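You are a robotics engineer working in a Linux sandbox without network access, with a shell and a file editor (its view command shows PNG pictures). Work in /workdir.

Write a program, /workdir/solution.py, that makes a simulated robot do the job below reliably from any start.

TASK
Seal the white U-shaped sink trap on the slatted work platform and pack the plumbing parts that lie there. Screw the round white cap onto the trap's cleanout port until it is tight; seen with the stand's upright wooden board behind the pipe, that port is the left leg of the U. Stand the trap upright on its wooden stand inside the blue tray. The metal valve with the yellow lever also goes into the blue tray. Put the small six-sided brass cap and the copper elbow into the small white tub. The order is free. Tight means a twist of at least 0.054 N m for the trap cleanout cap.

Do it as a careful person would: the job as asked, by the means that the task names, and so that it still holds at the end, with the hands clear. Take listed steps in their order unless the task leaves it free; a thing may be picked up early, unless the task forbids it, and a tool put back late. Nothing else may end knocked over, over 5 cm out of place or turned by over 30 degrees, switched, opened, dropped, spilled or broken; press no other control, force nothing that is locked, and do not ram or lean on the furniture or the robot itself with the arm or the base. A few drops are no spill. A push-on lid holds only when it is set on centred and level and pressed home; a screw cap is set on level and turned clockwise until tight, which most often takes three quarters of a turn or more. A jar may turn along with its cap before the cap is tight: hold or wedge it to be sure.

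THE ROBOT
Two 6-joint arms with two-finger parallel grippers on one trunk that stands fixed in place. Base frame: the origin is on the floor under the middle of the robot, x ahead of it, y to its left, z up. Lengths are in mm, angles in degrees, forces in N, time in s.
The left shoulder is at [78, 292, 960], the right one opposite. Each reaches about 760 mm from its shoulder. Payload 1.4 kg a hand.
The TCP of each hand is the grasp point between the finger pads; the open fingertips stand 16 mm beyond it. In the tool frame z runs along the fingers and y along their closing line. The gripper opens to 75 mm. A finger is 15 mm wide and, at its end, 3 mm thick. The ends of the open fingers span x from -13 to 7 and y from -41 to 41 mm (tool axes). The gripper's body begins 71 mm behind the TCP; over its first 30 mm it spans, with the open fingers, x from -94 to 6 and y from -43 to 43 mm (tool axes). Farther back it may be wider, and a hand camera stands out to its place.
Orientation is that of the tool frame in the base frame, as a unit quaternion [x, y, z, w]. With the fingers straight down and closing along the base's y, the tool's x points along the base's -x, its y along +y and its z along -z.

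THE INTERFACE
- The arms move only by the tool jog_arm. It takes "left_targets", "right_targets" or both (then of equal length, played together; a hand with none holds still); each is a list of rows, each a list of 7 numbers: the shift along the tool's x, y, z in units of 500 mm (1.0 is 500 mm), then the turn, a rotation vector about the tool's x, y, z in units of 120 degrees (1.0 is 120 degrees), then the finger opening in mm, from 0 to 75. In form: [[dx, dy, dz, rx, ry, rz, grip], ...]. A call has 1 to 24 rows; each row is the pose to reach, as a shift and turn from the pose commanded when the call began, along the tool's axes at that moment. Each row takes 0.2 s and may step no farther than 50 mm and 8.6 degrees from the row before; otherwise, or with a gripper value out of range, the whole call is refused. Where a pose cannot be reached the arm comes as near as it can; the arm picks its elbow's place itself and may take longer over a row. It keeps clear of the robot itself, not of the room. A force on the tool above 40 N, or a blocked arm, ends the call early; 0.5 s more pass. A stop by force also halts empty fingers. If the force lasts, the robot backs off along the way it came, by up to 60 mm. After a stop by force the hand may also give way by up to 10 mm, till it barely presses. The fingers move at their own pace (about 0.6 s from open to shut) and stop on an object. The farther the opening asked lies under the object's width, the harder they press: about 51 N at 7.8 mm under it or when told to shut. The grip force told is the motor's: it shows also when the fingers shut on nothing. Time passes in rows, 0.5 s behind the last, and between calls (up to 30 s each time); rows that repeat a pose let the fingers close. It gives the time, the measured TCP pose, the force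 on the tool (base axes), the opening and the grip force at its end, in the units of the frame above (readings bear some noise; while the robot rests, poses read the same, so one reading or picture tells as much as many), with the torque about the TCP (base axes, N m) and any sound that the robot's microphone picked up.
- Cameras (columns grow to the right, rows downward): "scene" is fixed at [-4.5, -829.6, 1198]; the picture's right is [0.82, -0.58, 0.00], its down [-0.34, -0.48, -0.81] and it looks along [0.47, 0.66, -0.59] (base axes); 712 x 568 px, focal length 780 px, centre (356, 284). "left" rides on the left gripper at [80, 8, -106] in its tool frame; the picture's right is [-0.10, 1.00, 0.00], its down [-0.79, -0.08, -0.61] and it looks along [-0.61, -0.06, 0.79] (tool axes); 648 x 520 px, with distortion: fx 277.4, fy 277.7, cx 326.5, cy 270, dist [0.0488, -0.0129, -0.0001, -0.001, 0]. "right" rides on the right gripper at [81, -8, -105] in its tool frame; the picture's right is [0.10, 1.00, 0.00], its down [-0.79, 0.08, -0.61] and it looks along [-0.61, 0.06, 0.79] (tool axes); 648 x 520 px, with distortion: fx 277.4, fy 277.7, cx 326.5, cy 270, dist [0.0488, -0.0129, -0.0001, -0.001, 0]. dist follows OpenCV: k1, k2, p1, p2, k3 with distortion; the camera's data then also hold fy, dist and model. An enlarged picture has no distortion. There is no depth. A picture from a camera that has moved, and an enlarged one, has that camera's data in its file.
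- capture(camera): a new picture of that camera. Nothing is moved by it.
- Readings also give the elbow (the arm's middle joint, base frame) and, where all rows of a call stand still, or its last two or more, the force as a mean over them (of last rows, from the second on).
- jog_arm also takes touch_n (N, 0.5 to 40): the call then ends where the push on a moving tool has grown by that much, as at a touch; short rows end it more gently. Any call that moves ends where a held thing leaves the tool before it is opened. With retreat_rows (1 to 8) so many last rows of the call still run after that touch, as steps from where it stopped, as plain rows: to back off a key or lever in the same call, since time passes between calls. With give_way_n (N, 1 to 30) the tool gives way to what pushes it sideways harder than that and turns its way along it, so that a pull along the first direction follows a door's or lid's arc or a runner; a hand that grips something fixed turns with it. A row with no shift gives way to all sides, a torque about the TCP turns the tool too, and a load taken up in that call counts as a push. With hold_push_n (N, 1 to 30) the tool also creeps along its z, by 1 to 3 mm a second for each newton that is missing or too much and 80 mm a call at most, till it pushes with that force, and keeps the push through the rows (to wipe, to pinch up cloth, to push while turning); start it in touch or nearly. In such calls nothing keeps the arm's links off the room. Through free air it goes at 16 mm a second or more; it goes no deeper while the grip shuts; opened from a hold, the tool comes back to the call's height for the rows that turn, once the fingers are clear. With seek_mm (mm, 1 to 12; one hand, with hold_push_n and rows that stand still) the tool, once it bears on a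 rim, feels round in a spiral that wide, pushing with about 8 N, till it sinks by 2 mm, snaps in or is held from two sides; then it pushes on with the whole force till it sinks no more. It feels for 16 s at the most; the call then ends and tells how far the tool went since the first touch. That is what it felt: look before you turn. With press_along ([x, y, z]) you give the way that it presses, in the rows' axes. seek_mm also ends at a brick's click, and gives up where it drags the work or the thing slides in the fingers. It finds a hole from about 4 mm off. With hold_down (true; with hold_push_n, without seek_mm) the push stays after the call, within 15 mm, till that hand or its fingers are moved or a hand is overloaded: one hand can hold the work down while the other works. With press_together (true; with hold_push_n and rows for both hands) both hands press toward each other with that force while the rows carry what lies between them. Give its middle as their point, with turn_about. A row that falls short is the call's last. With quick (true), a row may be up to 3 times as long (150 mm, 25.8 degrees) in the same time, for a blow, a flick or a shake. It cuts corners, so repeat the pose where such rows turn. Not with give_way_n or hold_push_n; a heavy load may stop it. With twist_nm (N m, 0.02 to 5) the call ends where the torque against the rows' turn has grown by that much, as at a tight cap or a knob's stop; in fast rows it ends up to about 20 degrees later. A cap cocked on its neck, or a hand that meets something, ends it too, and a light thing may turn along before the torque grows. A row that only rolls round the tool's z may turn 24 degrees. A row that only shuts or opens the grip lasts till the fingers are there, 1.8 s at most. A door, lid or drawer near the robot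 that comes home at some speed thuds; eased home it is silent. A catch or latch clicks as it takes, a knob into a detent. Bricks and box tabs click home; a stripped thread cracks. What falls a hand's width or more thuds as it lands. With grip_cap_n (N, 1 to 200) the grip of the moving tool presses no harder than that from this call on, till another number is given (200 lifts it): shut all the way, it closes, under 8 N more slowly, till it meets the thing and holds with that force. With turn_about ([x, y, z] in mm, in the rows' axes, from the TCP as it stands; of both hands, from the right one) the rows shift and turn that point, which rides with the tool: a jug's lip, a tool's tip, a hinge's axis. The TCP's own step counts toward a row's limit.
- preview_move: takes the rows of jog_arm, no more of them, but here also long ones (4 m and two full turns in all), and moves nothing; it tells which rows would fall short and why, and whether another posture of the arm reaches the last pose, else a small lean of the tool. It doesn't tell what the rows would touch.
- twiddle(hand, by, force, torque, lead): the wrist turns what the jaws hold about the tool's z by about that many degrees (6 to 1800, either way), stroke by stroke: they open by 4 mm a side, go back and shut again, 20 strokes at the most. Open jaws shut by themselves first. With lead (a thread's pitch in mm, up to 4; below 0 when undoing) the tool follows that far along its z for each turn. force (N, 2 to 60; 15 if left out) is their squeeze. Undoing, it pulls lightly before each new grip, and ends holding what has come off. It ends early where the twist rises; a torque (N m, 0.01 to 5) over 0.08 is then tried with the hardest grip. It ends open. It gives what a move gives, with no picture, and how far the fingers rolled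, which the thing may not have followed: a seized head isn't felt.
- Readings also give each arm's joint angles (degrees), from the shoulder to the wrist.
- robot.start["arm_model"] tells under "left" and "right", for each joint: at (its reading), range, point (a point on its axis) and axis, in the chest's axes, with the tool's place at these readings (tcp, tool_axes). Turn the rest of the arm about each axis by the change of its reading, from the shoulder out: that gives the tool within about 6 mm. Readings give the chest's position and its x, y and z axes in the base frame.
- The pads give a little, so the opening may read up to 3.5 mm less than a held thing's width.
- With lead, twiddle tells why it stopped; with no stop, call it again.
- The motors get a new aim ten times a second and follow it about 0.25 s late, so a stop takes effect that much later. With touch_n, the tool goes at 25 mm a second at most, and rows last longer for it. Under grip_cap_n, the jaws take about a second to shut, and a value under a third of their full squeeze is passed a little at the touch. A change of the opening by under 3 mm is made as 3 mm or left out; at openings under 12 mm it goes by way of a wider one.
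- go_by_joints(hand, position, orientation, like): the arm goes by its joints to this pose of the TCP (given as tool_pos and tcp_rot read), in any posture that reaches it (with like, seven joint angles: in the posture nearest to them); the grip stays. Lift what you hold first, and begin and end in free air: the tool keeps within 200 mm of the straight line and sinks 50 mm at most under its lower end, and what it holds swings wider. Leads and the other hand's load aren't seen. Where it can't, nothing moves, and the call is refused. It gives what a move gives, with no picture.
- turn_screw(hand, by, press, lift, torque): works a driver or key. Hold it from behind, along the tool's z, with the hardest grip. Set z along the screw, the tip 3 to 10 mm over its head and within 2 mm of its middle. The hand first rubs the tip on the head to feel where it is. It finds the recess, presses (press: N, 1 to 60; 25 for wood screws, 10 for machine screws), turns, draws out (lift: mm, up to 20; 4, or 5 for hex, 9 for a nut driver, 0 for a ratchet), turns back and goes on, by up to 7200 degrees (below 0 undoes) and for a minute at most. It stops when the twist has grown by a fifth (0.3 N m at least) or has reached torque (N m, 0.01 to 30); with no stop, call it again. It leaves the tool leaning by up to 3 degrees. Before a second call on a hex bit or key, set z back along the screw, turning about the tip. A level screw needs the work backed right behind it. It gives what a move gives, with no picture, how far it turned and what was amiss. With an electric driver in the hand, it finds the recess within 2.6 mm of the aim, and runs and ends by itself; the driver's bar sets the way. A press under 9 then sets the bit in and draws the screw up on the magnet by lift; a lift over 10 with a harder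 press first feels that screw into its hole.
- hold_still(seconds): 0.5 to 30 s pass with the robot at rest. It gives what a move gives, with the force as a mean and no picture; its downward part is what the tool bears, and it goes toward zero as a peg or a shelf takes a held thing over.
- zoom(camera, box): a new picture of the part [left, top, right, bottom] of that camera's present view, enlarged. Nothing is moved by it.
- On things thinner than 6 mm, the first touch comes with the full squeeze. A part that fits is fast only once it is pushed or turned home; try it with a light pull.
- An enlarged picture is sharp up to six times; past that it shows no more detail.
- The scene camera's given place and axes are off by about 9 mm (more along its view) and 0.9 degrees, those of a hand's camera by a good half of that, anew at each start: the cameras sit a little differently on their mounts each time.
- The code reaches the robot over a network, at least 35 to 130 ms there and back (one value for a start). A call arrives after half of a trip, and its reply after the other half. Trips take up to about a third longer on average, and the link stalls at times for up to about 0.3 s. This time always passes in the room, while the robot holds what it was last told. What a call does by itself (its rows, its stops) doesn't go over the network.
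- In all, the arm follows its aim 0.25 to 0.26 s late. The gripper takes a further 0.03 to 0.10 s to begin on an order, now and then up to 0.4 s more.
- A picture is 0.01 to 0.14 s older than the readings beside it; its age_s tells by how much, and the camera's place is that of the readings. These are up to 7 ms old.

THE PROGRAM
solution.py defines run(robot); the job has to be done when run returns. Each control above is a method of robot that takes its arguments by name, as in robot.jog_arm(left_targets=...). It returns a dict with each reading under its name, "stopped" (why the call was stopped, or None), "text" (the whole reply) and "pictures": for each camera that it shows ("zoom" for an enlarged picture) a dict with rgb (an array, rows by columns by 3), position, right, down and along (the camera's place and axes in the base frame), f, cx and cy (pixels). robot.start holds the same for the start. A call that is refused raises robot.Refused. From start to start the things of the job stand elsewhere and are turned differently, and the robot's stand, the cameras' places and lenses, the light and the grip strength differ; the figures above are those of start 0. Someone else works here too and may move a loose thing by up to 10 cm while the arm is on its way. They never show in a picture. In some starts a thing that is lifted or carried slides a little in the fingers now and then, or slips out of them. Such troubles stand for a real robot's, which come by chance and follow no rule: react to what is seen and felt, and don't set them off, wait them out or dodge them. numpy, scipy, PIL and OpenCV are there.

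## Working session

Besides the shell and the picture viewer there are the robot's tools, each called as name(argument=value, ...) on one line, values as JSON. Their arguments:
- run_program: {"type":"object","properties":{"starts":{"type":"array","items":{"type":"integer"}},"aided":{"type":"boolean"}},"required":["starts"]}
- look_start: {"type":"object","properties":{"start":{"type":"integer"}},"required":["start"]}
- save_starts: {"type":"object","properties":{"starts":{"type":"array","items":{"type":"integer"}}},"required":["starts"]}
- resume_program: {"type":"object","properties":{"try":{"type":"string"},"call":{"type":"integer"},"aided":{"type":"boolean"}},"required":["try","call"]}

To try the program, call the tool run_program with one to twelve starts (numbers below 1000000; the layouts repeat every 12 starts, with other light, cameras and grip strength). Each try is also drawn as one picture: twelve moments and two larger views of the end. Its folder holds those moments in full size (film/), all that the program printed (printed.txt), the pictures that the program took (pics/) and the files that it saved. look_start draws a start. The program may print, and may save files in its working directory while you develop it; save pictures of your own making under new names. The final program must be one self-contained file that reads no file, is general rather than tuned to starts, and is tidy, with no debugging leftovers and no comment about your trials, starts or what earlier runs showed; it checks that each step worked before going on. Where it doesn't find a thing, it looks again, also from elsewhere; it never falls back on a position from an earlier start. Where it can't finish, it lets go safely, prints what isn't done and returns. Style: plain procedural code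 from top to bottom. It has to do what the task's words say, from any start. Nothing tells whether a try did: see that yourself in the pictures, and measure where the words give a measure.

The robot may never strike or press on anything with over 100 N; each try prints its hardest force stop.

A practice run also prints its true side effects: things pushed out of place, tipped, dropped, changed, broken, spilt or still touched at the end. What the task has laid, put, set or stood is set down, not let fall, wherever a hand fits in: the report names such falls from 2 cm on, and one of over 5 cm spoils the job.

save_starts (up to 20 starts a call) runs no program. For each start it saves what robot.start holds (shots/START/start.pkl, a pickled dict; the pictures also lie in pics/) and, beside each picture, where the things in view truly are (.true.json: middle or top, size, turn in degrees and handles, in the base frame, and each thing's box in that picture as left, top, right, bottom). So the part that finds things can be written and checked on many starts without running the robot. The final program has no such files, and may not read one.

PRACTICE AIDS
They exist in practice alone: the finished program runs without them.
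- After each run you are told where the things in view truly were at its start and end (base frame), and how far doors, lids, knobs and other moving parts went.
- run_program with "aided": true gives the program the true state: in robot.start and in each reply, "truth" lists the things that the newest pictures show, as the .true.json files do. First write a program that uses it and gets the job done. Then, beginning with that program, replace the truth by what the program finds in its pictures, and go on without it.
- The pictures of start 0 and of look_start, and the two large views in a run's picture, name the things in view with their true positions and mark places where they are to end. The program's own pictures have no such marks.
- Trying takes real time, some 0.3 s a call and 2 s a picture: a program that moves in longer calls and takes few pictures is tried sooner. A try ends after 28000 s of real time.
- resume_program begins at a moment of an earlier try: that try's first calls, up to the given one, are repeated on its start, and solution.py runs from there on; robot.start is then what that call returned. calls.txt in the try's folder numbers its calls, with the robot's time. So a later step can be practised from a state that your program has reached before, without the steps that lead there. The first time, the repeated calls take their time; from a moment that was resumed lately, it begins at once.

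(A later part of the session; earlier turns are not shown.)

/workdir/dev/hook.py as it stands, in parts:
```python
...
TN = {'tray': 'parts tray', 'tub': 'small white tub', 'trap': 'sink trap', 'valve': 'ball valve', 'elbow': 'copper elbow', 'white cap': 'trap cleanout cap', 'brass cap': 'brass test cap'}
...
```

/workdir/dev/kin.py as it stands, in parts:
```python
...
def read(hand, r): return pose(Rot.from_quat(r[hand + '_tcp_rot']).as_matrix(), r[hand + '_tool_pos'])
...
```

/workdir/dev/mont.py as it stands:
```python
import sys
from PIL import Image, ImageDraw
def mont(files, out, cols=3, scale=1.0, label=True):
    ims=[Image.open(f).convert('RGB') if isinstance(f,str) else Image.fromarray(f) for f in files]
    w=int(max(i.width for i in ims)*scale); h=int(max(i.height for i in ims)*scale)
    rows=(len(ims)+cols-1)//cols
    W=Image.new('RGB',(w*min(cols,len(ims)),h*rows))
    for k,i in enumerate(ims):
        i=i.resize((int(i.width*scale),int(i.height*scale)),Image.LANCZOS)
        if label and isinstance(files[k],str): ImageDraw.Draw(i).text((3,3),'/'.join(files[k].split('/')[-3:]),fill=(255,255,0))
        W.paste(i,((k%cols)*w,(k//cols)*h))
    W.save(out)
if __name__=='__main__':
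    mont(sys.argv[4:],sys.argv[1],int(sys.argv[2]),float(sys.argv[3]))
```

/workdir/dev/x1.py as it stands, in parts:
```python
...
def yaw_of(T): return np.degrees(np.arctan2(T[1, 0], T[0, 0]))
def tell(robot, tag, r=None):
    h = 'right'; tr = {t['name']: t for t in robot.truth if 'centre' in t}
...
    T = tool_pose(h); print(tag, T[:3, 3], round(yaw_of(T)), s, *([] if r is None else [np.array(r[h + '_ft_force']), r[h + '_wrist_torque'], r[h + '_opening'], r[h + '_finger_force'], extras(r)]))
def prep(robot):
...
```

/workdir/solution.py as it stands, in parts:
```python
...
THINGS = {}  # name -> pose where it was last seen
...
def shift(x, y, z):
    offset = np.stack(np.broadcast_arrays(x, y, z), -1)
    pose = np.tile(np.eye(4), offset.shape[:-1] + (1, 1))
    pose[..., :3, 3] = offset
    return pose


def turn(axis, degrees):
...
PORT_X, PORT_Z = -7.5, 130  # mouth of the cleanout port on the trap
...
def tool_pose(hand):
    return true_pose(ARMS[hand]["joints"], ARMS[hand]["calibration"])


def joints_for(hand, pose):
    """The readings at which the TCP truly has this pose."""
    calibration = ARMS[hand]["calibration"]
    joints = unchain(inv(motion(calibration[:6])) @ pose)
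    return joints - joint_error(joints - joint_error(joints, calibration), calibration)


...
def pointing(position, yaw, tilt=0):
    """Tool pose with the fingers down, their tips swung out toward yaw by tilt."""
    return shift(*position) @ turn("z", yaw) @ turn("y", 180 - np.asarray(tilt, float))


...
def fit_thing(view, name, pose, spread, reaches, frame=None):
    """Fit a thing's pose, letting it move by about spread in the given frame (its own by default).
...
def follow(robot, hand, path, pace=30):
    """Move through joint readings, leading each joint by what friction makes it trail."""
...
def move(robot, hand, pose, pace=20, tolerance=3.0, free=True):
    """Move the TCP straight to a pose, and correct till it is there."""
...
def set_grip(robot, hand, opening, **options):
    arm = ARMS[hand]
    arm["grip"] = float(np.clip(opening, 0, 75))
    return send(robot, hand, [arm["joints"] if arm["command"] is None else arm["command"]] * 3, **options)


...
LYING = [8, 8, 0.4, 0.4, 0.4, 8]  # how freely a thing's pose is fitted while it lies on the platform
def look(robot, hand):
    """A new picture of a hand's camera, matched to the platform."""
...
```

```bash
cd /workdir; cat src/c_arm.py; cat dev/x1.py; cat dev/hook.py; cat dev/load.py
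```

```text
# ---------------------------------------------------------------- moving the arms

FRICTION_LAG = np.array([0.15, 0.7, 0.35, 0.25, 0.2, 0.25])  # first guess of how far each joint trails
PLATFORM_GUESS = np.array([500, 0, 500])                   # in the base frame, where the search begins


def arm_base(hand):
    return shift(60, 300 * SIDE[hand], 960)


def read_arms(reply):
    for hand, side in SIDE.items():
        angles = reply[hand + "_joint angles"]
        joints = np.array([-side * angles[0], angles[1], angles[3], angles[4],
                           side * (angles[5] - 90), -side * angles[6]])
        pose = chain(joints)
        pose[:3, 3] = reply[hand + "_tool_pos"] - arm_base(hand)[:3, 3]
        finer = unchain(pose)
        ARMS[hand].update(joints=finer if abs(finer - joints).max() < 0.3 else joints,
                          opening=reply[hand + "_opening"], squeeze=reply[hand + "_finger_force"])


def set_up(start):
    THINGS.clear()
    for hand in SIDE:
        calibration = CALIBRATION_GUESS.copy()
        calibration[:3] = arm_base(hand)[:3, 3] - PLATFORM_GUESS
        ARMS[hand] = dict(calibration=calibration, doubt=np.diag(CALIBRATION_SPREAD ** 2), aligned=False, grip=75,
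                          command=None, heading=np.ones(6, int), lag=np.outer([-1, 1], FRICTION_LAG), held=None)
    read_arms(start)
    for hand, arm in ARMS.items():
        picture = start["pictures"][hand]
        camera = shift(*picture["position"])
        axes = np.array([picture["right"], picture["down"], picture["along"]], float).T
        camera[:3, :3] = Rotation.from_matrix(axes).as_matrix()
        arm["mount"] = inv(arm_base(hand) @ chain(arm["joints"])) @ camera


def jump(robot, hand, joints):
    """Go by the robot's own joint motion, which also makes the commanded pose known."""
    pose = arm_base(hand) @ chain(joints)
    read_arms(robot.go_by_joints(hand=hand, position=pose[:3, 3].tolist(),
                                 orientation=Rotation.from_matrix(pose[:3, :3]).as_quat().tolist()))
    ARMS[hand]["command"] = joints


def row_lengths(joints, pace, spin):
    steps = between(chain(joints[:-1]), chain(joints[1:]))
    return np.maximum(norm(steps[:, :3], axis=1) / pace, norm(steps[:, 3:], axis=1) / spin)


def send(robot, hand, commands, **options):
    """Play joint commands as rows of jog_arm; returns the last reply."""
    arm = ARMS[hand]
    if arm["command"] is None:
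        jump(robot, hand, arm["joints"])
    corners = np.vstack([arm["command"], commands])
    commands = np.vstack([np.linspace(a, b, int(length) + 2)[1:]
                          for a, b, length in zip(corners, corners[1:], row_lengths(corners, 45, 8))])
    for first in range(0, len(commands), 24):
        part = commands[first:first + 24]
        rows = between(chain(arm["command"]), chain(part)) / np.repeat([500, 120], 3)
        reply = robot.jog_arm(**{hand + "_targets": np.c_[rows, [arm["grip"]] * len(rows)].tolist()}, **options)
        read_arms(reply)
        arm["command"] = part[-1]
        if reply["stopped"] or abs(arm["joints"] - part[-1]).max() > 6:
            arm["command"] = None
            break
    return reply


def follow(robot, hand, path, pace=30):
    """Move through joint readings, leading each joint by what friction makes it trail."""
    arm = ARMS[hand]
    corners = np.vstack([arm["joints"], path])
    fine = np.vstack([corners[0]] + [np.linspace(a, b, 5)[1:] for a, b in zip(corners, corners[1:])])
    travelled = np.r_[0, np.cumsum(row_lengths(fine, pace, 6) + 1e-6)]
    share = np.linspace(0, 1, int(1.4 * travelled[-1]) + 4)[1:]
    share = np.sin(np.pi / 2 * share) ** 1.5
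    commands, anchor = [], arm["joints"]
    for joints in np.stack([np.interp(share * travelled[-1], travelled, angles) for angles in fine.T], -1):
        moving = abs(joints - anchor) > 0.04
        arm["heading"] = np.where(moving, joints > anchor, arm["heading"])
        anchor = np.where(moving, joints, anchor)
        commands.append(joints + arm["lag"][arm["heading"], range(6)])
    reply = send(robot, hand, commands)
    if arm["command"] is None:
        raise Trouble(f"the {hand} arm was held up ({reply['stopped']})")
    return reply


def straight(start, end):
    """Poses along the straight way from one pose to another."""
    step = between(start, end)
    count = int(max(norm(step[:3]) / 10, norm(step[3:]) / 4)) + 1
    return start @ motion(np.linspace(0, 1, count + 1)[1:, None] * step)


def move(robot, hand, pose, pace=20, tolerance=3.0, free=True):
    """Move the TCP straight to a pose, and correct till it is there."""
    for _ in range(5):
        path = joints_for(hand, straight(tool_pose(hand), pose))
        if slack(path).min() < -1:
            raise Trouble(f"the {hand} arm cannot reach")
        reply = follow(robot, hand, path, pace)
        miss = between(tool_pose(hand), pose)
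        if norm(miss[:3]) + 1.5 * norm(miss[3:]) < tolerance or not free:
            break
    return reply


def set_grip(robot, hand, opening, **options):
    arm = ARMS[hand]
    arm["grip"] = float(np.clip(opening, 0, 75))
    return send(robot, hand, [arm["joints"] if arm["command"] is None else arm["command"]] * 3, **options)


# ---------------------------------------------------------------- looking

TYPICAL_SCORE = {"tray": 0.83, "tub": 0.92, "trap": 0.85, "valve": 0.55, "elbow": 0.52, "white cap": 0.9,
                 "brass cap": 0.8}
LOOKALIKES = {"tub": ["trap"], "white cap": ["trap", "tub"], "brass cap": ["valve"]}
PLATFORM_AREA = (-170, 170), (-540, 540)
LYING = [8, 8, 0.4, 0.4, 0.4, 8]  # how freely a thing's pose is fitted while it lies on the platform


def look(robot, hand):
    """A new picture of a hand's camera, matched to the platform."""
    arm = ARMS[hand]
    view = make_view(robot.capture(camera=hand)["pictures"][hand])
    if not arm["aligned"]:
        calibrate_mount(hand, view)
    paint(view["clear"], view, inv(arm["mount"]), gripper_parts(arm["opening"]), 0, 3)
    view["unladen"] = view["clear"].copy()
    if arm["held"]:
        paint(view["clear"], view, inv(arm["mount"]) @ arm["hold"], corners_of(arm["held"]), 0, 3)
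    align(hand, view)
    add_colours(view)
    return view


def locate(view, name, reach=None):
    """Best pose of a thing in the picture, within reach of where it was last seen, and how sure it is (about 1)."""
    if "edge maps" not in view:
        add_edge_maps(view)
    view = dict(view, clear=view["clear"].copy())
    for other in LOOKALIKES.get(name, []):
        if other in THINGS:
            paint(view["clear"], view, inv(view["camera"]) @ THINGS[other], corners_of(other), 0, 1)
    area = PLATFORM_AREA if reach is None else THINGS[name][:2, 3:] + [-reach, reach]
    poses = candidates(view, name, 5, area) + ([THINGS[name]] if name in THINGS else [])
    fits = [fit_thing(view, name, pose, LYING, (4, 3, 2, 1.5)) for pose in poses]
    return max([(pose, score / TYPICAL_SCORE[name] * ramp(share, 0.15, 0.55)) for pose, score, share in fits],
               key=lambda fit: fit[1], default=(None, 0))

def extras(r): return {k: v for k, v in r.items() if not (k.startswith(('left_', 'right_', 'chest')) or k in ('text', 'pictures', 'truth', 'time_s')) and v and 'allow' not in k}
def yaw_of(T): return np.degrees(np.arctan2(T[1, 0], T[0, 0]))
def tell(robot, tag, r=None):
    h = 'right'; tr = {t['name']: t for t in robot.truth if 'centre' in t}
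    s = ' '.join(f"{n[-4:]}:{[int(a) for a in tr[TN[n]]['centre']]},{int(tr[TN[n]].get('yaw'))},{tr[TN[n]].get('tilt')}" for n in ('white cap', 'trap') if TN[n] in tr)
    T = tool_pose(h); print(tag, T[:3, 3], round(yaw_of(T)), s, *([] if r is None else [np.array(r[h + '_ft_force']), r[h + '_wrist_torque'], r[h + '_opening'], r[h + '_finger_force'], extras(r)]))
def prep(robot):
    set_up(robot.start); h = 'right'; arm = ARMS[h]
    jump(robot, 'left', unchain(inv(arm_base('left')) @ pointing((250, 420, 830), 25)))
    jump(robot, h, unchain(inv(arm_base(h)) @ pointing((410, -250, 860), 0, 8)))
    v = look(robot, h)
    for p, y, t in (((-60, 0, 300), 20, 5), ((-60, -80, 230), -30, 0)):
        follow(robot, h, [joints_for(h, pointing(p, y, t))]); v = look(robot, h)
        for n in ('trap', 'white cap'):
            T, q = locate(v, n); THINGS[n] = T; print(n, T[:3, 3], round(yaw_of(T)), round(q, 2))
    def grasp():
        C = THINGS['white cap'] @ turn('z', 22.5 + 45 * np.arange(8)) @ pointing((0, 0, 17), 0)
        return C[np.argmax(slack(joints_for(h, C)) - 300 * (joints_for(h, shift(0, 0, 100) @ C)[:, 5] > 0))]
    follow(robot, h, [joints_for(h, shift(0, 0, 200) @ grasp())]); move(robot, h, shift(0, 0, 50) @ grasp())
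    v = look(robot, h); THINGS['white cap'], q = locate(v, 'white cap', 120); print(q)
    G = grasp(); move(robot, h, shift(0, 0, 25) @ G, tolerance=1); move(robot, h, shift(0, 0, 3) @ G, 10, 1)
    r = set_grip(robot, h, 0, grip_cap_n=25); r = set_grip(robot, h, 0); tell(robot, 'gripped', r)
    arm.update(held='white cap', hold=inv(tool_pose(h)) @ THINGS['white cap']); print('hold', between(np.eye(4), arm['hold'] @ turn('x', 180)))
    move(robot, h, shift(0, 0, 165) @ G)
    def target(dz): 
        P = THINGS['trap'] @ shift(PORT_X, 0, PORT_Z + dz)
        C = shift(*P[:3, 3]) @ turn('z', np.arange(0, 360, 5)) @ inv(arm['hold'])
        return C[np.argmin(abs(np.nan_to_num(joints_for(h, C)[:, 5], nan=999) + 70))]
    follow(robot, h, [joints_for(h, target(35))])
    for dz in (20, 12):
        v = look(robot, h)
        T, sc, sh = fit_thing(dict(v, clear=v['unladen']), 'white cap', tool_pose(h) @ arm['hold'], [3, 1, 2, .3, .3, 1], (4, 3, 2, 1), tool_pose(h)); 
        print('inhand', between(arm['hold'], inv(tool_pose(h)) @ T), sc, sh); arm['hold'] = inv(tool_pose(h)) @ T
        T, sc, sh = fit_thing(v, 'trap', THINGS['trap'], LYING, (4, 3, 2, 1)); print('trap', between(THINGS['trap'], T), sc, sh); THINGS['trap'] = T
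        move(robot, h, target(dz), 10, 1)
    look(robot, h); tell(robot, 'over port')
    return h, arm
def run(robot):
    h, arm = prep(robot)
    T = tool_pose(h); hold = arm['hold']
    r = move(robot, h, shift(0, 0, -5) @ T, 5, free=False)
    r = send(robot, h, [arm['command']] * 6, hold_push_n=6); arm['command'] = None; look(robot, h); tell(robot, 'pushed', r); print(r['text'][:200])
    if THINGS['trap'][0, 3] < -60:
        for k in range(3):
            r = robot.twiddle(hand=h, by=400, force=25, lead=4, torque=0.15); read_arms(r); arm['held'] = None; look(robot, h); tell(robot, 'twiddled', r); print(r['text'][:300])
        arm['grip'] = 70
    else:
      for stroke in range(5):
        for k in range(1 if stroke < 3 else 4):
            a = 135 if stroke < 3 else 33.75
            T = tool_pose(h); axis = shift(*T[:3, 3]); jump(robot, h, arm['joints'])
            r = send(robot, h, joints_for(h, axis @ turn('z', -np.linspace(0, a, int(a / 6) + 1)) @ inv(axis) @ T), hold_push_n=10); arm['command'] = None; v = look(robot, h); tell(robot, f'turn {a}', r)
        r = set_grip(robot, h, 70); arm['held'] = None; v = look(robot, h)
        THINGS['trap'] = max([fit_thing(v, 'trap', THINGS['trap'] @ turn('z', a), LYING, (8, 4, 3, 2)) for a in range(-80, 21, 10)], key=lambda f: f[1])[0]; P = (THINGS['trap'] @ shift(PORT_X, 0, 0))[:3, 3]; axis = shift(*P)
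        T = shift(P[0], P[1], tool_pose(h)[2, 3]) @ turn('z', yaw_of(tool_pose(h))) @ turn('y', 180) @ turn('z', 180); T = T @ turn('z', 180) if (inv(T) @ tool_pose(h))[0, 0] < 0 else T
        move(robot, h, shift(0, 0, 25) @ T); T = axis @ turn('z', 135) @ inv(axis) @ T; move(robot, h, shift(0, 0, 25) @ T); move(robot, h, T, 10, 1.5)
        r = set_grip(robot, h, 0); r = set_grip(robot, h, 0)
    arm['command'] = None; set_grip(robot, h, 70); move(robot, h, shift(0, 0, 40) @ tool_pose(h)); look(robot, h); tell(robot, 'end')


# ---- dev hook
import pickle, time, traceback
np.set_printoptions(precision=1, suppress=True, linewidth=200)
TN = {'tray': 'parts tray', 'tub': 'small white tub', 'trap': 'sink trap', 'valve': 'ball valve', 'elbow': 'copper elbow', 'white cap': 'trap cleanout cap', 'brass cap': 'brass test cap'}
class Rec:
    def __init__(s, robot):
        s.r = robot; s.start = robot.start; s.Refused = robot.Refused; s.log = [('start', {}, robot.start)]; s.truth = robot.start.get('truth')
    def __getattr__(s, name):
        def call(**kw):
            try: r = getattr(s.r, name)(**kw)
            except s.r.Refused as e:
                s.log.append((name, kw, str(e))); raise
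            q = dict(r)
            if r.get('pictures'): q['pictures'] = {k: dict(p, rgb=cv2.imencode('.png', p['rgb'])[1]) for k, p in r['pictures'].items()}
            s.log.append((name, kw, q)); s.truth = r.get('truth') or s.truth
            return r
        return call
_run = run
def run(robot):
    rec = Rec(robot)
    try: _run(rec)
    except Exception: print(traceback.format_exc())
    pickle.dump(rec.log, open('log.pkl', 'wb'))
import glob, pickle, json, sys, time
for f in sorted(glob.glob('/workdir/src/[a-z]_*.py')): exec(compile(open(f).read(), f, 'exec'))
np.set_printoptions(precision=2, suppress=True, linewidth=200)
TN = {'tray': 'parts tray', 'tub': 'small white tub', 'trap': 'sink trap', 'valve': 'ball valve', 'elbow': 'copper elbow', 'white cap': 'trap cleanout cap', 'brass cap': 'brass test cap'}
def start(s): return pickle.load(open(f'/workdir/shots/{s}/start.pkl', 'rb'))
def truth(s):
    seen = {}
    for c in ('scene', 'left', 'right'):
        for t in json.load(open(f'/workdir/shots/{s}/pics/000_{c}.true.json'))['things']:
            if 'centre' in t and 'size' in t: seen.setdefault(t['name'], t)
    pc = seen['work platform']['centre']
    return {n: shift(seen[t]['centre'][0] - pc[0], seen[t]['centre'][1] - pc[1], 0) @ turn('z', seen[t]['yaw'] - 90 * (n == 'elbow')) for n, t in TN.items() if t in seen}, pc
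def rgbof(view): return np.clip(np.exp(view['tone']) - 4, 0, 255).astype(np.uint8)
def overlay(view, things, s=1.0, slats=False, mask=True):
    im = rgbof(view).astype(np.float32)
    if mask: im[..., 0] += 40 * (view['clear'] < 0.5)
    im = cv2.resize(np.clip(im, 0, 255).astype(np.uint8), None, fx=s, fy=s, interpolation=cv2.INTER_CUBIC)
    L = [(inv(view['camera']) @ T, outline(SHAPES[n], (inv(T) @ view['camera'])[:3, 3])[0], (255, 0, 0)) for n, T in things]
    if slats: L += [(inv(view['camera']), slat_edges(view['camera'][0,3])[0], (0, 255, 0))]
    for T, P, col in L:
        for u, v in (project(view, T, P) + .5) * s - .5:
            if abs(u) < 5000 and abs(v) < 5000: cv2.circle(im, (int(u * 16), int(v * 16)), 8, col, -1, cv2.LINE_AA, 4)
    return im
sys.path.insert(0, '/workdir/dev')
from mont import mont
```

```bash
cd /workdir; cat runs/010_start0/printed.txt; echo; cat runs/011_start0/printed.txt; echo; cat runs/011_start11/printed.txt; python -c "
import json
d=json.load(open('shots/0/pics/000_scene.true.json'))
for t in d['things']: print(t)
print([k for k in d if k!='things'])
"
```

```text
trap [-51.1 -46.4   0.1] -79 1.01
white cap [-82.8  88.4  -0. ] 1 1.02
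trap [-50.9 -48.8   0.2] -78 1.04
white cap [-83.2  86.   -0. ] 0 1.03
0.9661948084831238
gripped [-81.   86.8  21.9] -23 white cap:[420.0, 30.0, 509.0],0.0,0 trap:[451.0, -105.0, 565.0],-79.0,0 [ 2.3  3.4 -0.4] [-0.07, 0.02, -0.03] 49.2 21.9 {}
hold [ -1.8   0.3  21.8   0.   -0.1 -22.6]
inhand [ 1.3 -0.2 -0.5  0.   0.   0.1] 0.7834846 0.696078431372549
trap [ 0.6 -0.5  0.2 -0.1 -0.  -0.2] 0.8923775 0.8461538461538461
inhand [-0.2  0.2 -0.3  0.   0.   0.3] 0.8176512 0.696078431372549
trap [-0.9  0.1  0.1  0.   0.   0. ] 0.8845145 0.7655860349127181
over port [-52.3 -40.8 165.6] -78 white cap:[450.0, -99.0, 654.0],-56.0,0 trap:[451.0, -105.0, 565.0],-79.0,0
down 5 [-51.3 -40.1 160.8] -78 white cap:[451.0, -98.0, 649.0],-56.0,0 trap:[451.0, -105.0, 565.0],-79.0,0 [-3.4 -2.5  1. ] [0.03, 0.01, 0.03] 49.2 21.9 {}
down 10 [-50.7 -38.8 156.9] -78 white cap:[452.0, -97.0, 645.0],-56.0,0 trap:[455.0, -104.0, 565.0],-67.0,0 [-1.4 -1.9  2.1] [-0.03, 0.13, -0.03] 49.2 21.7 {}
down 15 [-49.8 -39.5 156.8] -78 white cap:[452.0, -97.0, 645.0],-56.0,0 trap:[455.0, -104.0, 565.0],-67.0,0 [-2.1 -2.1  4.7] [-0.02, 0.28, -0.04] 49.2 21.7 {}
turn 22.5 [-49.6 -40.3 156.6] -100 white cap:[453.0, -97.0, 645.0],-78.0,0 trap:[456.0, -104.0, 565.0],-67.0,0 [-6.4 -4.   5.3] [0.14, -0.04, 0.07] 49.2 21.9 {}
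turn 45.0 [-49.5 -40.  156.4] -123 white cap:[453.0, -97.0, 645.0],-100.0,0 trap:[456.0, -104.0, 565.0],-67.0,0 [-8.7 -4.8  6.6] [0.08, -0.12, 0.05] 49.2 22.2 {}
turn 67.5 [-49.7 -40.1 156. ] -145 white cap:[453.0, -97.0, 644.0],-123.0,0 trap:[456.0, -104.0, 565.0],-67.0,0 [-2.5 -0.6  4.4] [-0.23, 0.06, 0.08] 49.2 21.4 {}
turn 90.0 [-49.6 -39.8 156.2] -168 white cap:[453.0, -97.0, 644.0],-145.0,0 trap:[456.0, -104.0, 565.0],-67.0,0 [0.  0.9 2.1] [-0.1, 0.04, 0.05] 49.2 21.5 {}
turn 112.5 [-48.7 -41.4 156.1] 170 white cap:[454.0, -98.0, 644.0],-168.0,0 trap:[457.0, -104.0, 565.0],-68.0,0 [4.1 2.6 0.1] [-0.29, 0.14, 0.05] 49.2 21.5 {}
turn 135.0 [-50.3 -41.2 155.7] 147 white cap:[452.0, -98.0, 644.0],170.0,0 trap:[456.0, -104.0, 565.0],-67.0,0 [5.6 2.2 0.4] [-0.41, 0.13, 0.05] 49.2 21.2 {}
open [-50.4 -40.6 155.8] 147 white cap:[453.0, -97.0, 644.0],170.0,0 trap:[456.0, -104.0, 565.0],-67.0,0 [ 3.1  1.7 -1.8] [0.0, -0.02, 0.06] 70.4 0.0 {}
shut [-51.  -40.  155.8] -78 white cap:[452.0, -97.0, 644.0],170.0,0 trap:[455.0, -104.0, 565.0],-67.0,0 [-2.7 -1.8  2.1] [0.03, 0.0, -0.01] 49.2 24.9 {}
turn 22.5 [-50.1 -40.3 155.8] -100 white cap:[452.0, -97.0, 643.0],148.0,0 trap:[455.0, -104.0, 565.0],-67.0,0 [-0.9 -1.2  5.1] [0.2, 0.17, 0.05] 49.2 24.8 {}
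turn 45.0 [-50.1 -40.8 155.6] -123 white cap:[453.0, -97.0, 643.0],125.0,0 trap:[455.0, -104.0, 565.0],-67.0,0 [-6.6 -2.9  5.5] [0.06, -0.13, 0.07] 49.2 24.7 {}
turn 67.5 [-50.5 -40.5 155.3] -145 white cap:[453.0, -97.0, 643.0],103.0,0 trap:[455.0, -104.0, 565.0],-67.0,0 [-4.1 -1.5  4.7] [-0.11, 0.14, 0.08] 49.2 24.8 {}
turn 90.0 [-51.  -40.4 155.3] -168 white cap:[452.0, -97.0, 643.0],80.0,0 trap:[455.0, -104.0, 565.0],-67.0,0 [4.3 2.9 0.1] [-0.29, 0.19, 0.04] 49.2 25.3 {}
turn 112.5 [-50.6 -40.7 155.2] 170 white cap:[453.0, -98.0, 643.0],57.0,0 trap:[456.0, -105.0, 565.0],-68.0,0 [-2.4 -1.7  2.2] [-0.26, 0.05, 0.08] 49.2 24.9 {}
turn 135.0 [-50.5 -40.8 155. ] 147 white cap:[453.0, -99.0, 643.0],35.0,1 trap:[456.0, -105.0, 566.0],-69.0,1 [3.4 2.1 0.3] [-0.28, 0.12, 0.02] 49.2 24.5 {}
open [-50.6 -40.9 155.3] 147 white cap:[454.0, -98.0, 642.0],35.0,0 trap:[456.0, -105.0, 565.0],-69.0,0 [ 0.5  0.5 -2.1] [-0.04, 0.01, -0.04] 70.4 0.1 {}
shut [-51.2 -38.9 153.8] -78 white cap:[452.0, -98.0, 642.0],35.0,0 trap:[455.0, -105.0, 565.0],-68.0,0 [1.3 0.6 1.2] [0.05, -0.09, 0.03] 49.2 24.8 {}
turn 22.5 [-49.4 -39.7 153.6] -100 white cap:[453.0, -97.0, 642.0],13.0,0 trap:[455.0, -104.0, 565.0],-69.0,0 [1.9 1.8 3.5] [0.21, -0.13, 0.04] 49.2 24.9 {}
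turn 45.0 [-50.6 -40.3 153.3] -122 white cap:[452.0, -98.0, 642.0],-10.0,0 trap:[455.0, -105.0, 565.0],-69.0,0 [-4.1 -0.5  5.6] [-0.08, -0.04, 0.09] 49.2 24.8 {}
turn 67.5 [-51.1 -40.4 153.1] -145 white cap:[452.0, -98.0, 642.0],-32.0,0 trap:[455.0, -105.0, 565.0],-69.0,0 [-3.3 -0.9  4.7] [-0.23, 0.21, 0.07] 49.2 24.8 {}
turn 90.0 [-51.1 -40.1 152.9] -167 white cap:[452.0, -98.0, 641.0],-55.0,0 trap:[455.0, -105.0, 565.0],-69.0,0 [ 7.   4.7 -1.1] [-0.37, 0.2, 0.06] 49.2 25.0 {}
turn 112.5 [-50.  -40.8 152.6] 170 white cap:[454.0, -99.0, 641.0],-77.0,0 trap:[456.0, -105.0, 565.0],-70.0,0 [3.6 3.  0.8] [-0.22, 0.19, 0.06] 49.2 25.0 {}
turn 135.0 [-50.1 -40.5 152.6] 148 white cap:[453.0, -99.0, 641.0],-100.0,1 trap:[456.0, -106.0, 566.0],-71.0,1 [ 3.4  3.1 -1. ] [-0.29, 0.23, 0.03] 49.2 24.9 {}
open [-50.6 -40.7 153.1] 147 white cap:[454.0, -99.0, 641.0],-100.0,0 trap:[456.0, -106.0, 565.0],-71.0,0 [ 2.1  1.1 -1.7] [-0.02, -0.02, 0.01] 70.4 0.0 {}
shut [-47.4 -40.5 153.7] -77 white cap:[455.0, -98.0, 641.0],-100.0,0 trap:[458.0, -106.0, 565.0],-71.0,0 [2.1 0.5 0.9] [0.08, 0.22, 0.03] 49.2 24.3 {}
turn 22.5 [-46.7 -41.2 153.6] -100 white cap:[456.0, -98.0, 640.0],-122.0,0 trap:[458.0, -105.0, 565.0],-71.0,0 [-6.7 -4.9  6.5] [0.26, 0.15, 0.15] 49.2 24.6 {}
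turn 45.0 [-47.5 -41.4 153.3] -122 white cap:[456.0, -98.0, 640.0],-145.0,0 trap:[458.0, -105.0, 565.0],-72.0,0 [-4.9 -1.8  5.7] [0.18, -0.14, 0.08] 49.2 24.1 {}
turn 67.5 [-47.1 -40.1 153.1] -144 white cap:[457.0, -97.0, 640.0],-167.0,0 trap:[459.0, -104.0, 565.0],-73.0,0 [-5.  -1.7  4.2] [0.14, -0.12, 0.06] 49.2 24.0 {}
turn 90.0 [-47.2 -39.2 153. ] -167 white cap:[457.0, -97.0, 640.0],170.0,0 trap:[459.0, -104.0, 565.0],-73.0,0 [4.3 3.2 0. ] [-0.28, 0.2, 0.03] 49.2 23.9 {}
turn 112.5 [-44.7 -40.3 153.2] 170 white cap:[460.0, -99.0, 640.0],148.0,1 trap:[462.0, -106.0, 565.0],-76.0,1 [ 4.2  2.9 -0.1] [-0.1, 0.18, 0.04] 49.2 24.7 {}
turn 135.0 [-41.9 -42.  153.1] 148 white cap:[462.0, -102.0, 640.0],125.0,1 trap:[465.0, -109.0, 566.0],-80.0,1 [-1.4 -0.7  0.9] [-0.08, 0.07, 0.16] 49.2 24.8 {}
open [-42.  -41.9 153.2] 148 white cap:[464.0, -101.0, 639.0],125.0,0 trap:[466.0, -109.0, 565.0],-80.0,0 [ 2.4  1.3 -2.8] [0.0, -0.05, 0.0] 70.4 0.0 {}
shut [-45.  -41.  153.7] -77 white cap:[459.0, -102.0, 639.0],126.0,0 trap:[461.0, -110.0, 565.0],-79.0,0 [-1.8 -2.   2.5] [0.08, 0.12, -0.02] 49.2 25.2 {}
end [-45.8 -41.2 191.3] -77 white cap:[459.0, -102.0, 639.0],126.0,0 trap:[461.0, -110.0, 565.0],-79.0,0

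trap [-51.1 -46.5   0.1] -79 1.02
white cap [-82.8  88.2  -0. ] 0 1.04
trap [-50.8 -48.8   0.1] -78 1.04
white cap [-83.3  86.   -0. ] 0 1.01
0.976578950881958
gripped [-80.9  88.7  22.1] -23  cap:[421, 31, 510],0,0 trap:[451, -105, 565],-79,0 [3. 2. 1.] [0.01, -0.01, 0.01] 49.2 22.8 {}
hold [ -1.1   2.   22.1  -0.1  -0.2 -22.4]
inhand [1.7 1.1 0.6 0.  0.  0.3] 0.7568486 0.696078431372549
trap [ 1.3 -0.7  0.2 -0.3 -0.1 -0.5] 0.9019534 0.8522167487684729
inhand [0.1 0.3 0.1 0.  0.  0.2] 0.83955926 0.6862745098039216
trap [-1.4  0.   0.2  0.1  0.   0.1] 0.8886287 0.7698019801980198
over port [-55.4 -42.2 163. ] -78  cap:[447, -100, 652],-56,1 trap:[451, -105, 565],-79,0
pushed [-52.7 -39.  149.8] -78  cap:[450, -98, 639],-56,0 trap:[451, -105, 565],-79,0 [-5.1 -3.4  6.3] [0.13, -0.02, 0.05] 49.2 22.4 {}
time_s: 66.6
left_tool_pos: [249.6, 420.8, 828.7]
left_tcp_rot: [-0.215, 0.977, 0.002, -0.002]
left_ft_force: [1.3, -0.5, 0.1]
left_mean force: [1.33, 0.41, -0.69]
left_wrist_torque: [0.06, 0.02, -0.0
turn 135 [-22.2 -36.7 149.1] 147  cap:[480, -96, 639],170,2 trap:[451, -105, 565],-79,0 [ 1.2 -1.9 13.4] [-0.27, 0.35, 0.18] 49.2 22.3 {}
turn 135 [-52.1 -31.1 135. ] 149  cap:[602, -80, 509],-175,0 trap:[452, -104, 565],-79,0 [3.4 2.4 9.8] [-0.21, -0.05, 0.05] 0.0 21.8 {}
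turn 135 [-55.1 -22.2 131.2] 151  cap:[602, -80, 509],-175,0 trap:[455, -79, 565],53,0 [ 1.6  1.8 10.2] [-0.17, -0.15, 0.2] 0.0 0.1 {}
turn 33.75 [-50.9 -35.8 129.5] -108  cap:[602, -80, 509],-175,0 trap:[444, -87, 565],-171,0 [-0.7  0.   4.2] [0.04, 0.06, 0.11] 0.0 19.0 {}
turn 33.75 [-56.1 -31.8 129.7] -141  cap:[602, -80, 509],-175,0 trap:[445, -87, 565],-172,0 [-6.  -3.6  9.4] [0.17, -0.08, 0.16] 0.0 19.4 {}
turn 33.75 [-54.5 -23.  130.2] -173  cap:[602, -80, 509],-175,0 trap:[449, -84, 565],-176,0 [-5.6 -0.6  9.5] [0.01, -0.23, 0.16] 0.0 18.7 {}
turn 33.75 [-49.2 -14.1 127.2] 154  cap:[602, -80, 509],-175,0 trap:[453, -78, 565],-179,0 [3.8 2.7 5.7] [-0.33, -0.19, 0.15] 0.0 19.0 {}
turn 33.75 [-47.  -45.9 128.5] -104  cap:[602, -80, 509],-175,0 trap:[462, -101, 565],-44,0 [-3.9 -0.5  7.8] [0.11, 0.04, 0.14] 0.0 38.8 {}
turn 33.75 [-51.6 -43.1 128. ] -137  cap:[602, -80, 509],-175,0 trap:[463, -100, 565],-45,0 [-9.5 -4.3 10.2] [0.11, -0.15, 0.12] 0.0 39.3 {}
turn 33.75 [-50.6 -33.  127.6] -169  cap:[602, -80, 509],-175,0 trap:[466, -97, 565],-49,0 [4.1 2.8 6.5] [-0.07, -0.18, 0.09] 0.0 40.0 {}
turn 33.75 [-41.5 -20.  127.8] 159  cap:[602, -80, 509],-175,0 trap:[472, -89, 565],-59,0 [3.1 3.5 6.7] [-0.32, -0.28, 0.14] 0.0 38.9 {}
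end [-54.9 -56.8 164.7] -66  cap:[602, -80, 509],-175,0 trap:[445, -105, 596],72,2

trap [-67.  -46.5   0. ] -11 1.05
white cap [-82.8  98.9  -0. ] 0 1.01
trap [-67.2 -48.5   0.1] -11 1.05
white cap [-83.1  97.1  -0. ] 0 0.98
1.0268239974975586
gripped [-83.3  98.9  19.2] -68  cap:[369, 30, 509],0,0 trap:[385, -116, 565],-12,0 [-1.4 -2.4  2.3] [0.09, -0.03, 0.0] 49.4 21.5 {}
hold [ -0.2  -0.9  19.2   0.    0.  -67.3]
inhand [-1.4  1.6 -1.3  0.   0.   0.3] 0.82021964 0.6372549019607843
trap [-0.3  0.5  0.3 -0.2  0.1  0. ] 0.8377155 0.8823529411764706
inhand [-0.1  0.1 -0.1  0.   0.   0.3] 0.8313463 0.6470588235294118
trap [-0.  -0.2  0.1  0.1 -0.1 -0.1] 0.84573245 0.8504672897196262
over port [-74.5 -48.9 163.1] -73  cap:[378, -116, 653],-6,0 trap:[385, -116, 565],-12,0
pushed [-74.8 -47.9 155.3] -73  cap:[378, -115, 646],-6,0 trap:[384, -117, 565],-15,0 [-4.9 -2.7  7.5] [0.24, -0.18, 0.04] 49.4 21.9 {}
time_s: 57.2
left_tool_pos: [249.0, 421.0, 828.8]
left_tcp_rot: [-0.216, 0.976, 0.003, -0.006]
left_ft_force: [1.4, 1.8, -0.8]
left_mean force: [1.25, 0.57, -0.54]
left_wrist_torque: [0.04, 0.02, -0.0
twiddled [-58.5 -34.8 144. ] 97  cap:[394, -97, 643],156,0 trap:[401, -100, 565],-25,0 [ 1.2  0.  -0.5] [-0.02, 0.02, 0.04] 75.0 0.1 {'fingers rolled': 205.0, 'strokes': 5}
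time_s: 125.8
left_tool_pos: [249.0, 420.8, 829.0]
left_tcp_rot: [-0.217, 0.976, 0.002, -0.005]
left_ft_force: [1.3, 0.2, -0.4]
left_mean force: [0.52, 0.26, -0.58]
left_wrist_torque: [0.04, 0.01, 0.03]
left_opening: 75.0
left_finger_force: 0.1
left_joint angles: [-31.1, 10.3, 0.0, 130.1, 40.0, 90.4
twiddled [-54.7 -36.6 151.8] 108  cap:[397, -97, 643],157,0 trap:[404, -100, 565],-24,0 [1.8 0.5 0.4] [-0.17, -0.1, -0.06] 52.5 23.6 {'stopped': 'the arm has no room for the strokes', 'fingers rolled': 3.0, 'strokes': 3}
time_s: 184.2
left_tool_pos: [248.6, 420.7, 829.3]
left_tcp_rot: [-0.217, 0.976, 0.002, -0.005]
left_ft_force: [0.1, 0.3, 0.1]
left_wrist_torque: [0.02, 0.02, 0.04]
left_opening: 75.0
left_finger_force: 0.0
left_joint angles: [-31.1, 10.3, 0.0, 130.1, 40.0, 90.4, -6.0]
left_elbow: [116.8, 335.0, 122
twiddled [-54.3 -37.3 135.9] 84  cap:[408, -99, 643],155,0 trap:[415, -102, 565],-24,0 [-0.8  0.5  1.1] [-0.03, 0.07, 0.0] 75.0 0.1 {'fingers rolled': 3.0, 'strokes': 3}
time_s: 246.6
left_tool_pos: [248.5, 420.8, 829.3]
left_tcp_rot: [-0.217, 0.976, 0.002, -0.005]
left_ft_force: [-0.2, 0.8, -1.0]
left_mean force: [0.07, -0.16, 0.18]
left_wrist_torque: [-0.02, 0.03, 0.0]
left_opening: 75.0
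left_finger_force: 0.1
left_joint angles: [-31.1, 10.3, 0.0, 130.1, 40.0, 90.
Traceback (most recent call last):
  File "solution.py", line 852, in run
    try: _run(rec)
         ~~~~^^^^^
  File "solution.py", line 829, in run
    arm['command'] = None; set_grip(robot, h, 70); move(robot, h, shift(0, 0, 40) @ tool_pose(h)); look(robot, h); tell(robot, 'end')
                                                   ~~~~^^^^^^^^^^^^^^^^^^^^^^^^^^^^^^^^^^^^^^^^^^
  File "solution.py", line 720, in move
    raise Trouble(f"the {hand} arm cannot reach")
<run_path>.Trouble: the right arm cannot reach

{'name': 'sink trap', 'centre': [451.0, -105.0, 565.0], 'size': [155.0, 100.0, 130.0], 'yaw': -79.0, 'tilt': 0, 'foot_top_z': [500.0, 630.0], 'box': [264, 227, 383, 350]}
{'name': 'parts tray', 'top': [581.0, -391.0, 503.0], 'size': [228.0, 148.0], 'yaw': -78.0}
{'name': 'brass test cap', 'centre': [356.0, 226.0, 510.0], 'size': [30.0, 26.0, 20.0], 'yaw': 83.0, 'tilt': 0, 'foot_top_z': [500.0, 520.0], 'box': [156, 217, 176, 236]}
{'name': 'small white tub', 'centre': [636.0, 260.0, 525.0], 'size': [100.0, 80.0, 50.0], 'yaw': 179.0, 'tilt': 0, 'foot_top_z': [500.0, 550.0], 'box': [266, 135, 334, 189]}
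{'name': 'copper elbow', 'centre': [371.0, 144.0, 512.0], 'size': [48.0, 48.0, 25.0], 'yaw': -54.0, 'tilt': 0, 'foot_top_z': [500.0, 525.0], 'box': [175, 232, 217, 256]}
{'name': 'ball valve', 'centre': [564.0, 124.0, 522.0], 'size': [85.0, 34.0, 44.0], 'yaw': -19.0, 'tilt': 0, 'foot_top_z': [500.0, 544.0], 'box': [280, 196, 334, 223]}
{'name': 'parts tray', 'centre': [581.0, -391.0, 530.0], 'size': [240.0, 160.0, 60.0], 'yaw': -78.0, 'tilt': 0, 'foot_top_z': [500.0, 560.0], 'box': [427, 289, 667, 479]}
{'name': 'trap cleanout cap', 'centre': [420.0, 30.0, 509.0], 'size': [54.0, 54.0, 18.0], 'yaw': 0.0, 'tilt': 0, 'foot_top_z': [500.0, 518.0], 'box': [242, 256, 277, 286]}
{'name': 'ball valve lever', 'centre': [578.0, 119.0, 548.0], 'handles': [[592.0, 114.0, 551.0]], 'moves': 'turns', 'axis': [0.0, 0.0, -1.0], 'pivot': [564.0, 124.0, 545.0], 'now': 0.0, 'shut_open': [90.0, 0.0], 'box': [302, 186, 331, 198]}
{'name': 'work platform', 'centre': [503.0, -51.0, 460.0], 'size': [1113.0, 424.0, 80.0], 'yaw': 90.0, 'tilt': 0, 'foot_top_z': [420.0, 500.0], 'box': [105, 130, 712, 568]}
['time_s']
```

View /workdir/runs/011_start0/film.png

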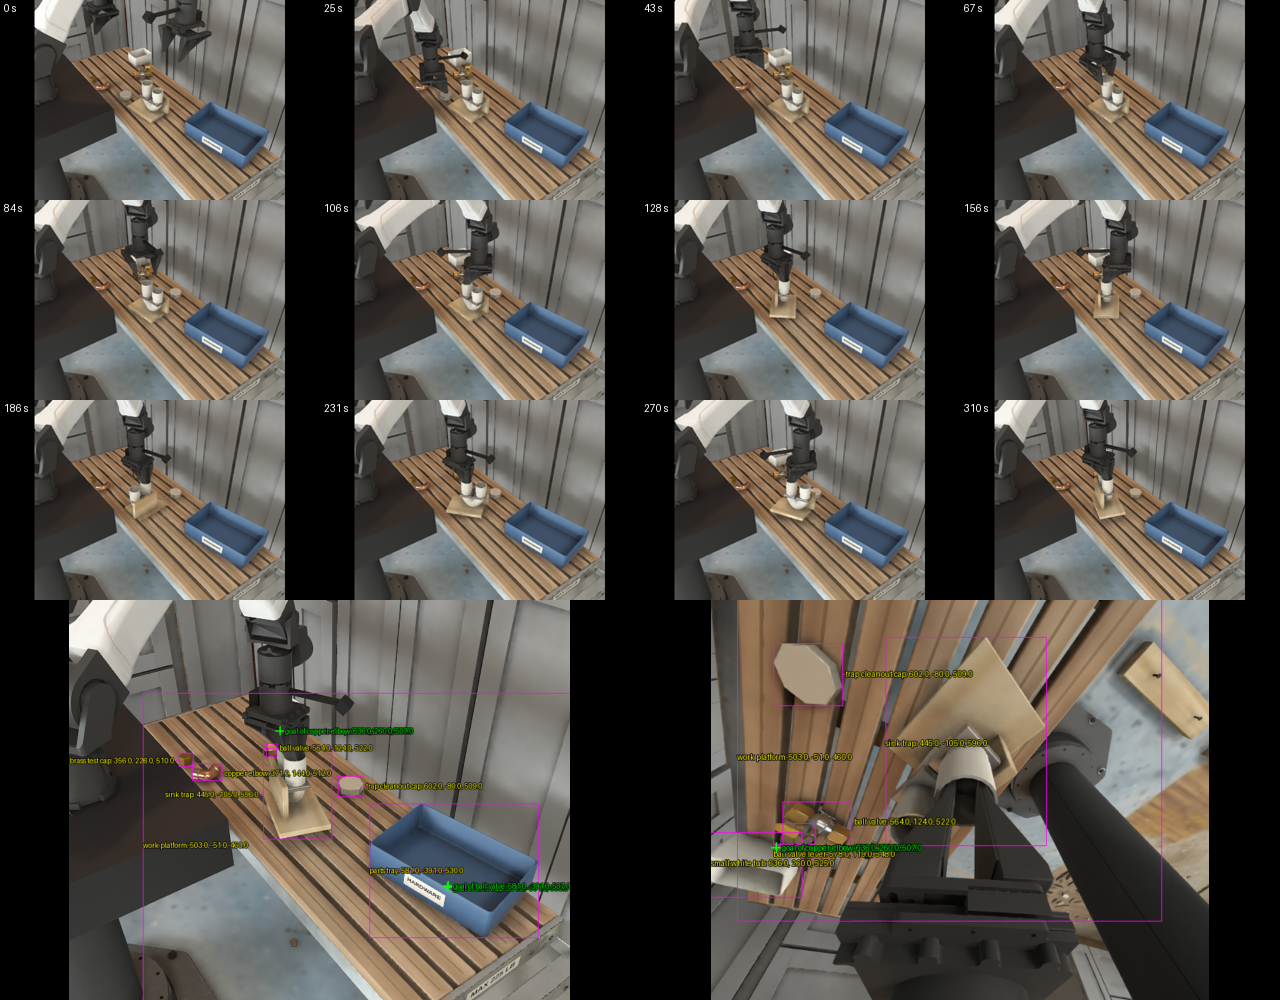

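```bash
cd /workdir; python - <<'E'
s=open('dev/x1.py').read()
s=s[:s.index('def run(robot)')]
s=s.replace("    return h, arm\n","    return h, arm, target\n")
open('dev/xp.py','w').write(s)
E
cat > dev/x2.py <<'E'
def rel(robot):
    tr = {t['name']: t for t in robot.truth if 'centre' in t}
    c, t = tr[TN['white cap']], tr[TN['trap']]
    P = (shift(*t['centre']) @ turn('z', t['yaw']) @ shift(PORT_X, 0, 65))[:3, 3]
    return np.array(c['centre']) - [0, 0, 9] - P, int(c['yaw']), int(t['yaw']), t['centre']
def retrap(v):
    THINGS['trap'] = max([fit_thing(v, 'trap', THINGS['trap'] @ turn('z', a), LYING, (8, 4, 3, 2)) for a in range(-60, 21, 10)], key=lambda f: f[1])[0]
def run(robot):
    h, arm, target = prep(robot)
    for off, ang in ((7, 0), (5.5, 90), (4.5, 180), (3.5, 270), (2.5, 0), (1.5, 90), (0, 0), (0, 0)):
        D = shift(off * np.cos(np.radians(ang)), off * np.sin(np.radians(ang)), 0)
        move(robot, h, D @ target(13), 10, 1); v = look(robot, h); a = rel(robot)[0]
        move(robot, h, D @ target(0), 2, free=False); v = look(robot, h); b = rel(robot)
        est = (inv(THINGS['trap']) @ tool_pose(h) @ arm['hold'])[:3, 3] - [PORT_X, 0, PORT_Z]
        print('off', off, a, '->', *b, 'est', est)
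        if off == 0 and b[0][2] > 3: break
        move(robot, h, shift(0, 0, 14) @ tool_pose(h), 4, free=False); v = look(robot, h); b = rel(robot); print('   lifted', *b)
        if b[3][2] > 567: move(robot, h, shift(0, 0, 565 - b[3][2]) @ tool_pose(h), 4, free=False); v = look(robot, h); retrap(v); break
        retrap(v)
    total = 0
    for stroke in range(7):
        T = tool_pose(h); P = (THINGS['trap'] @ shift(PORT_X, 0, 0))[:3, 3]
        T = pointing(T[:3, 3], yaw_of(T @ turn('y', 180))); axis = shift(*T[:3, 3])
        steps = [135] if stroke < 3 else [22.5] * 6
        done = 0
        for a in steps:
            angles = done + np.linspace(0, a, int(a / 4) + 1); done += a; total += a
            r = follow(robot, h, joints_for(h, shift(0, 0, -8) @ axis @ turn('z', -angles) @ inv(axis) @ T)); v = look(robot, h)
            print(total, *rel(robot), r[h + '_ft_force'], r[h + '_wrist_torque'][2], r[h + '_opening'], extras(r))
        T = shift(0, 0, tool_pose(h)[2, 3] - T[2, 3]) @ axis @ turn('z', -135) @ inv(axis) @ T
        move(robot, h, T, 5, free=False)
        set_grip(robot, h, 75); arm['held'] = None; v = look(robot, h); retrap(v); print('  open', *rel(robot))
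        P = (THINGS['trap'] @ shift(PORT_X, 0, 0))[:3, 3]; axis = shift(P[0], P[1], T[2, 3])
        T = pointing(axis[:3, 3], yaw_of(T @ turn('y', 180)))
        path = axis @ turn('z', np.linspace(0, 135, 35)) @ inv(axis) @ T
        if stroke == 6: break
        r = follow(robot, h, joints_for(h, path)); move(robot, h, path[-1], 10, 1.5)
        set_grip(robot, h, 0); set_grip(robot, h, 0)
    move(robot, h, shift(0, 0, 40) @ tool_pose(h)); look(robot, h); tell(robot, 'end')
E
cat src/[a-c]_*.py dev/xp.py dev/x2.py dev/hook.py > solution.py; python -c "import solution"
```

```text
(no output)
```

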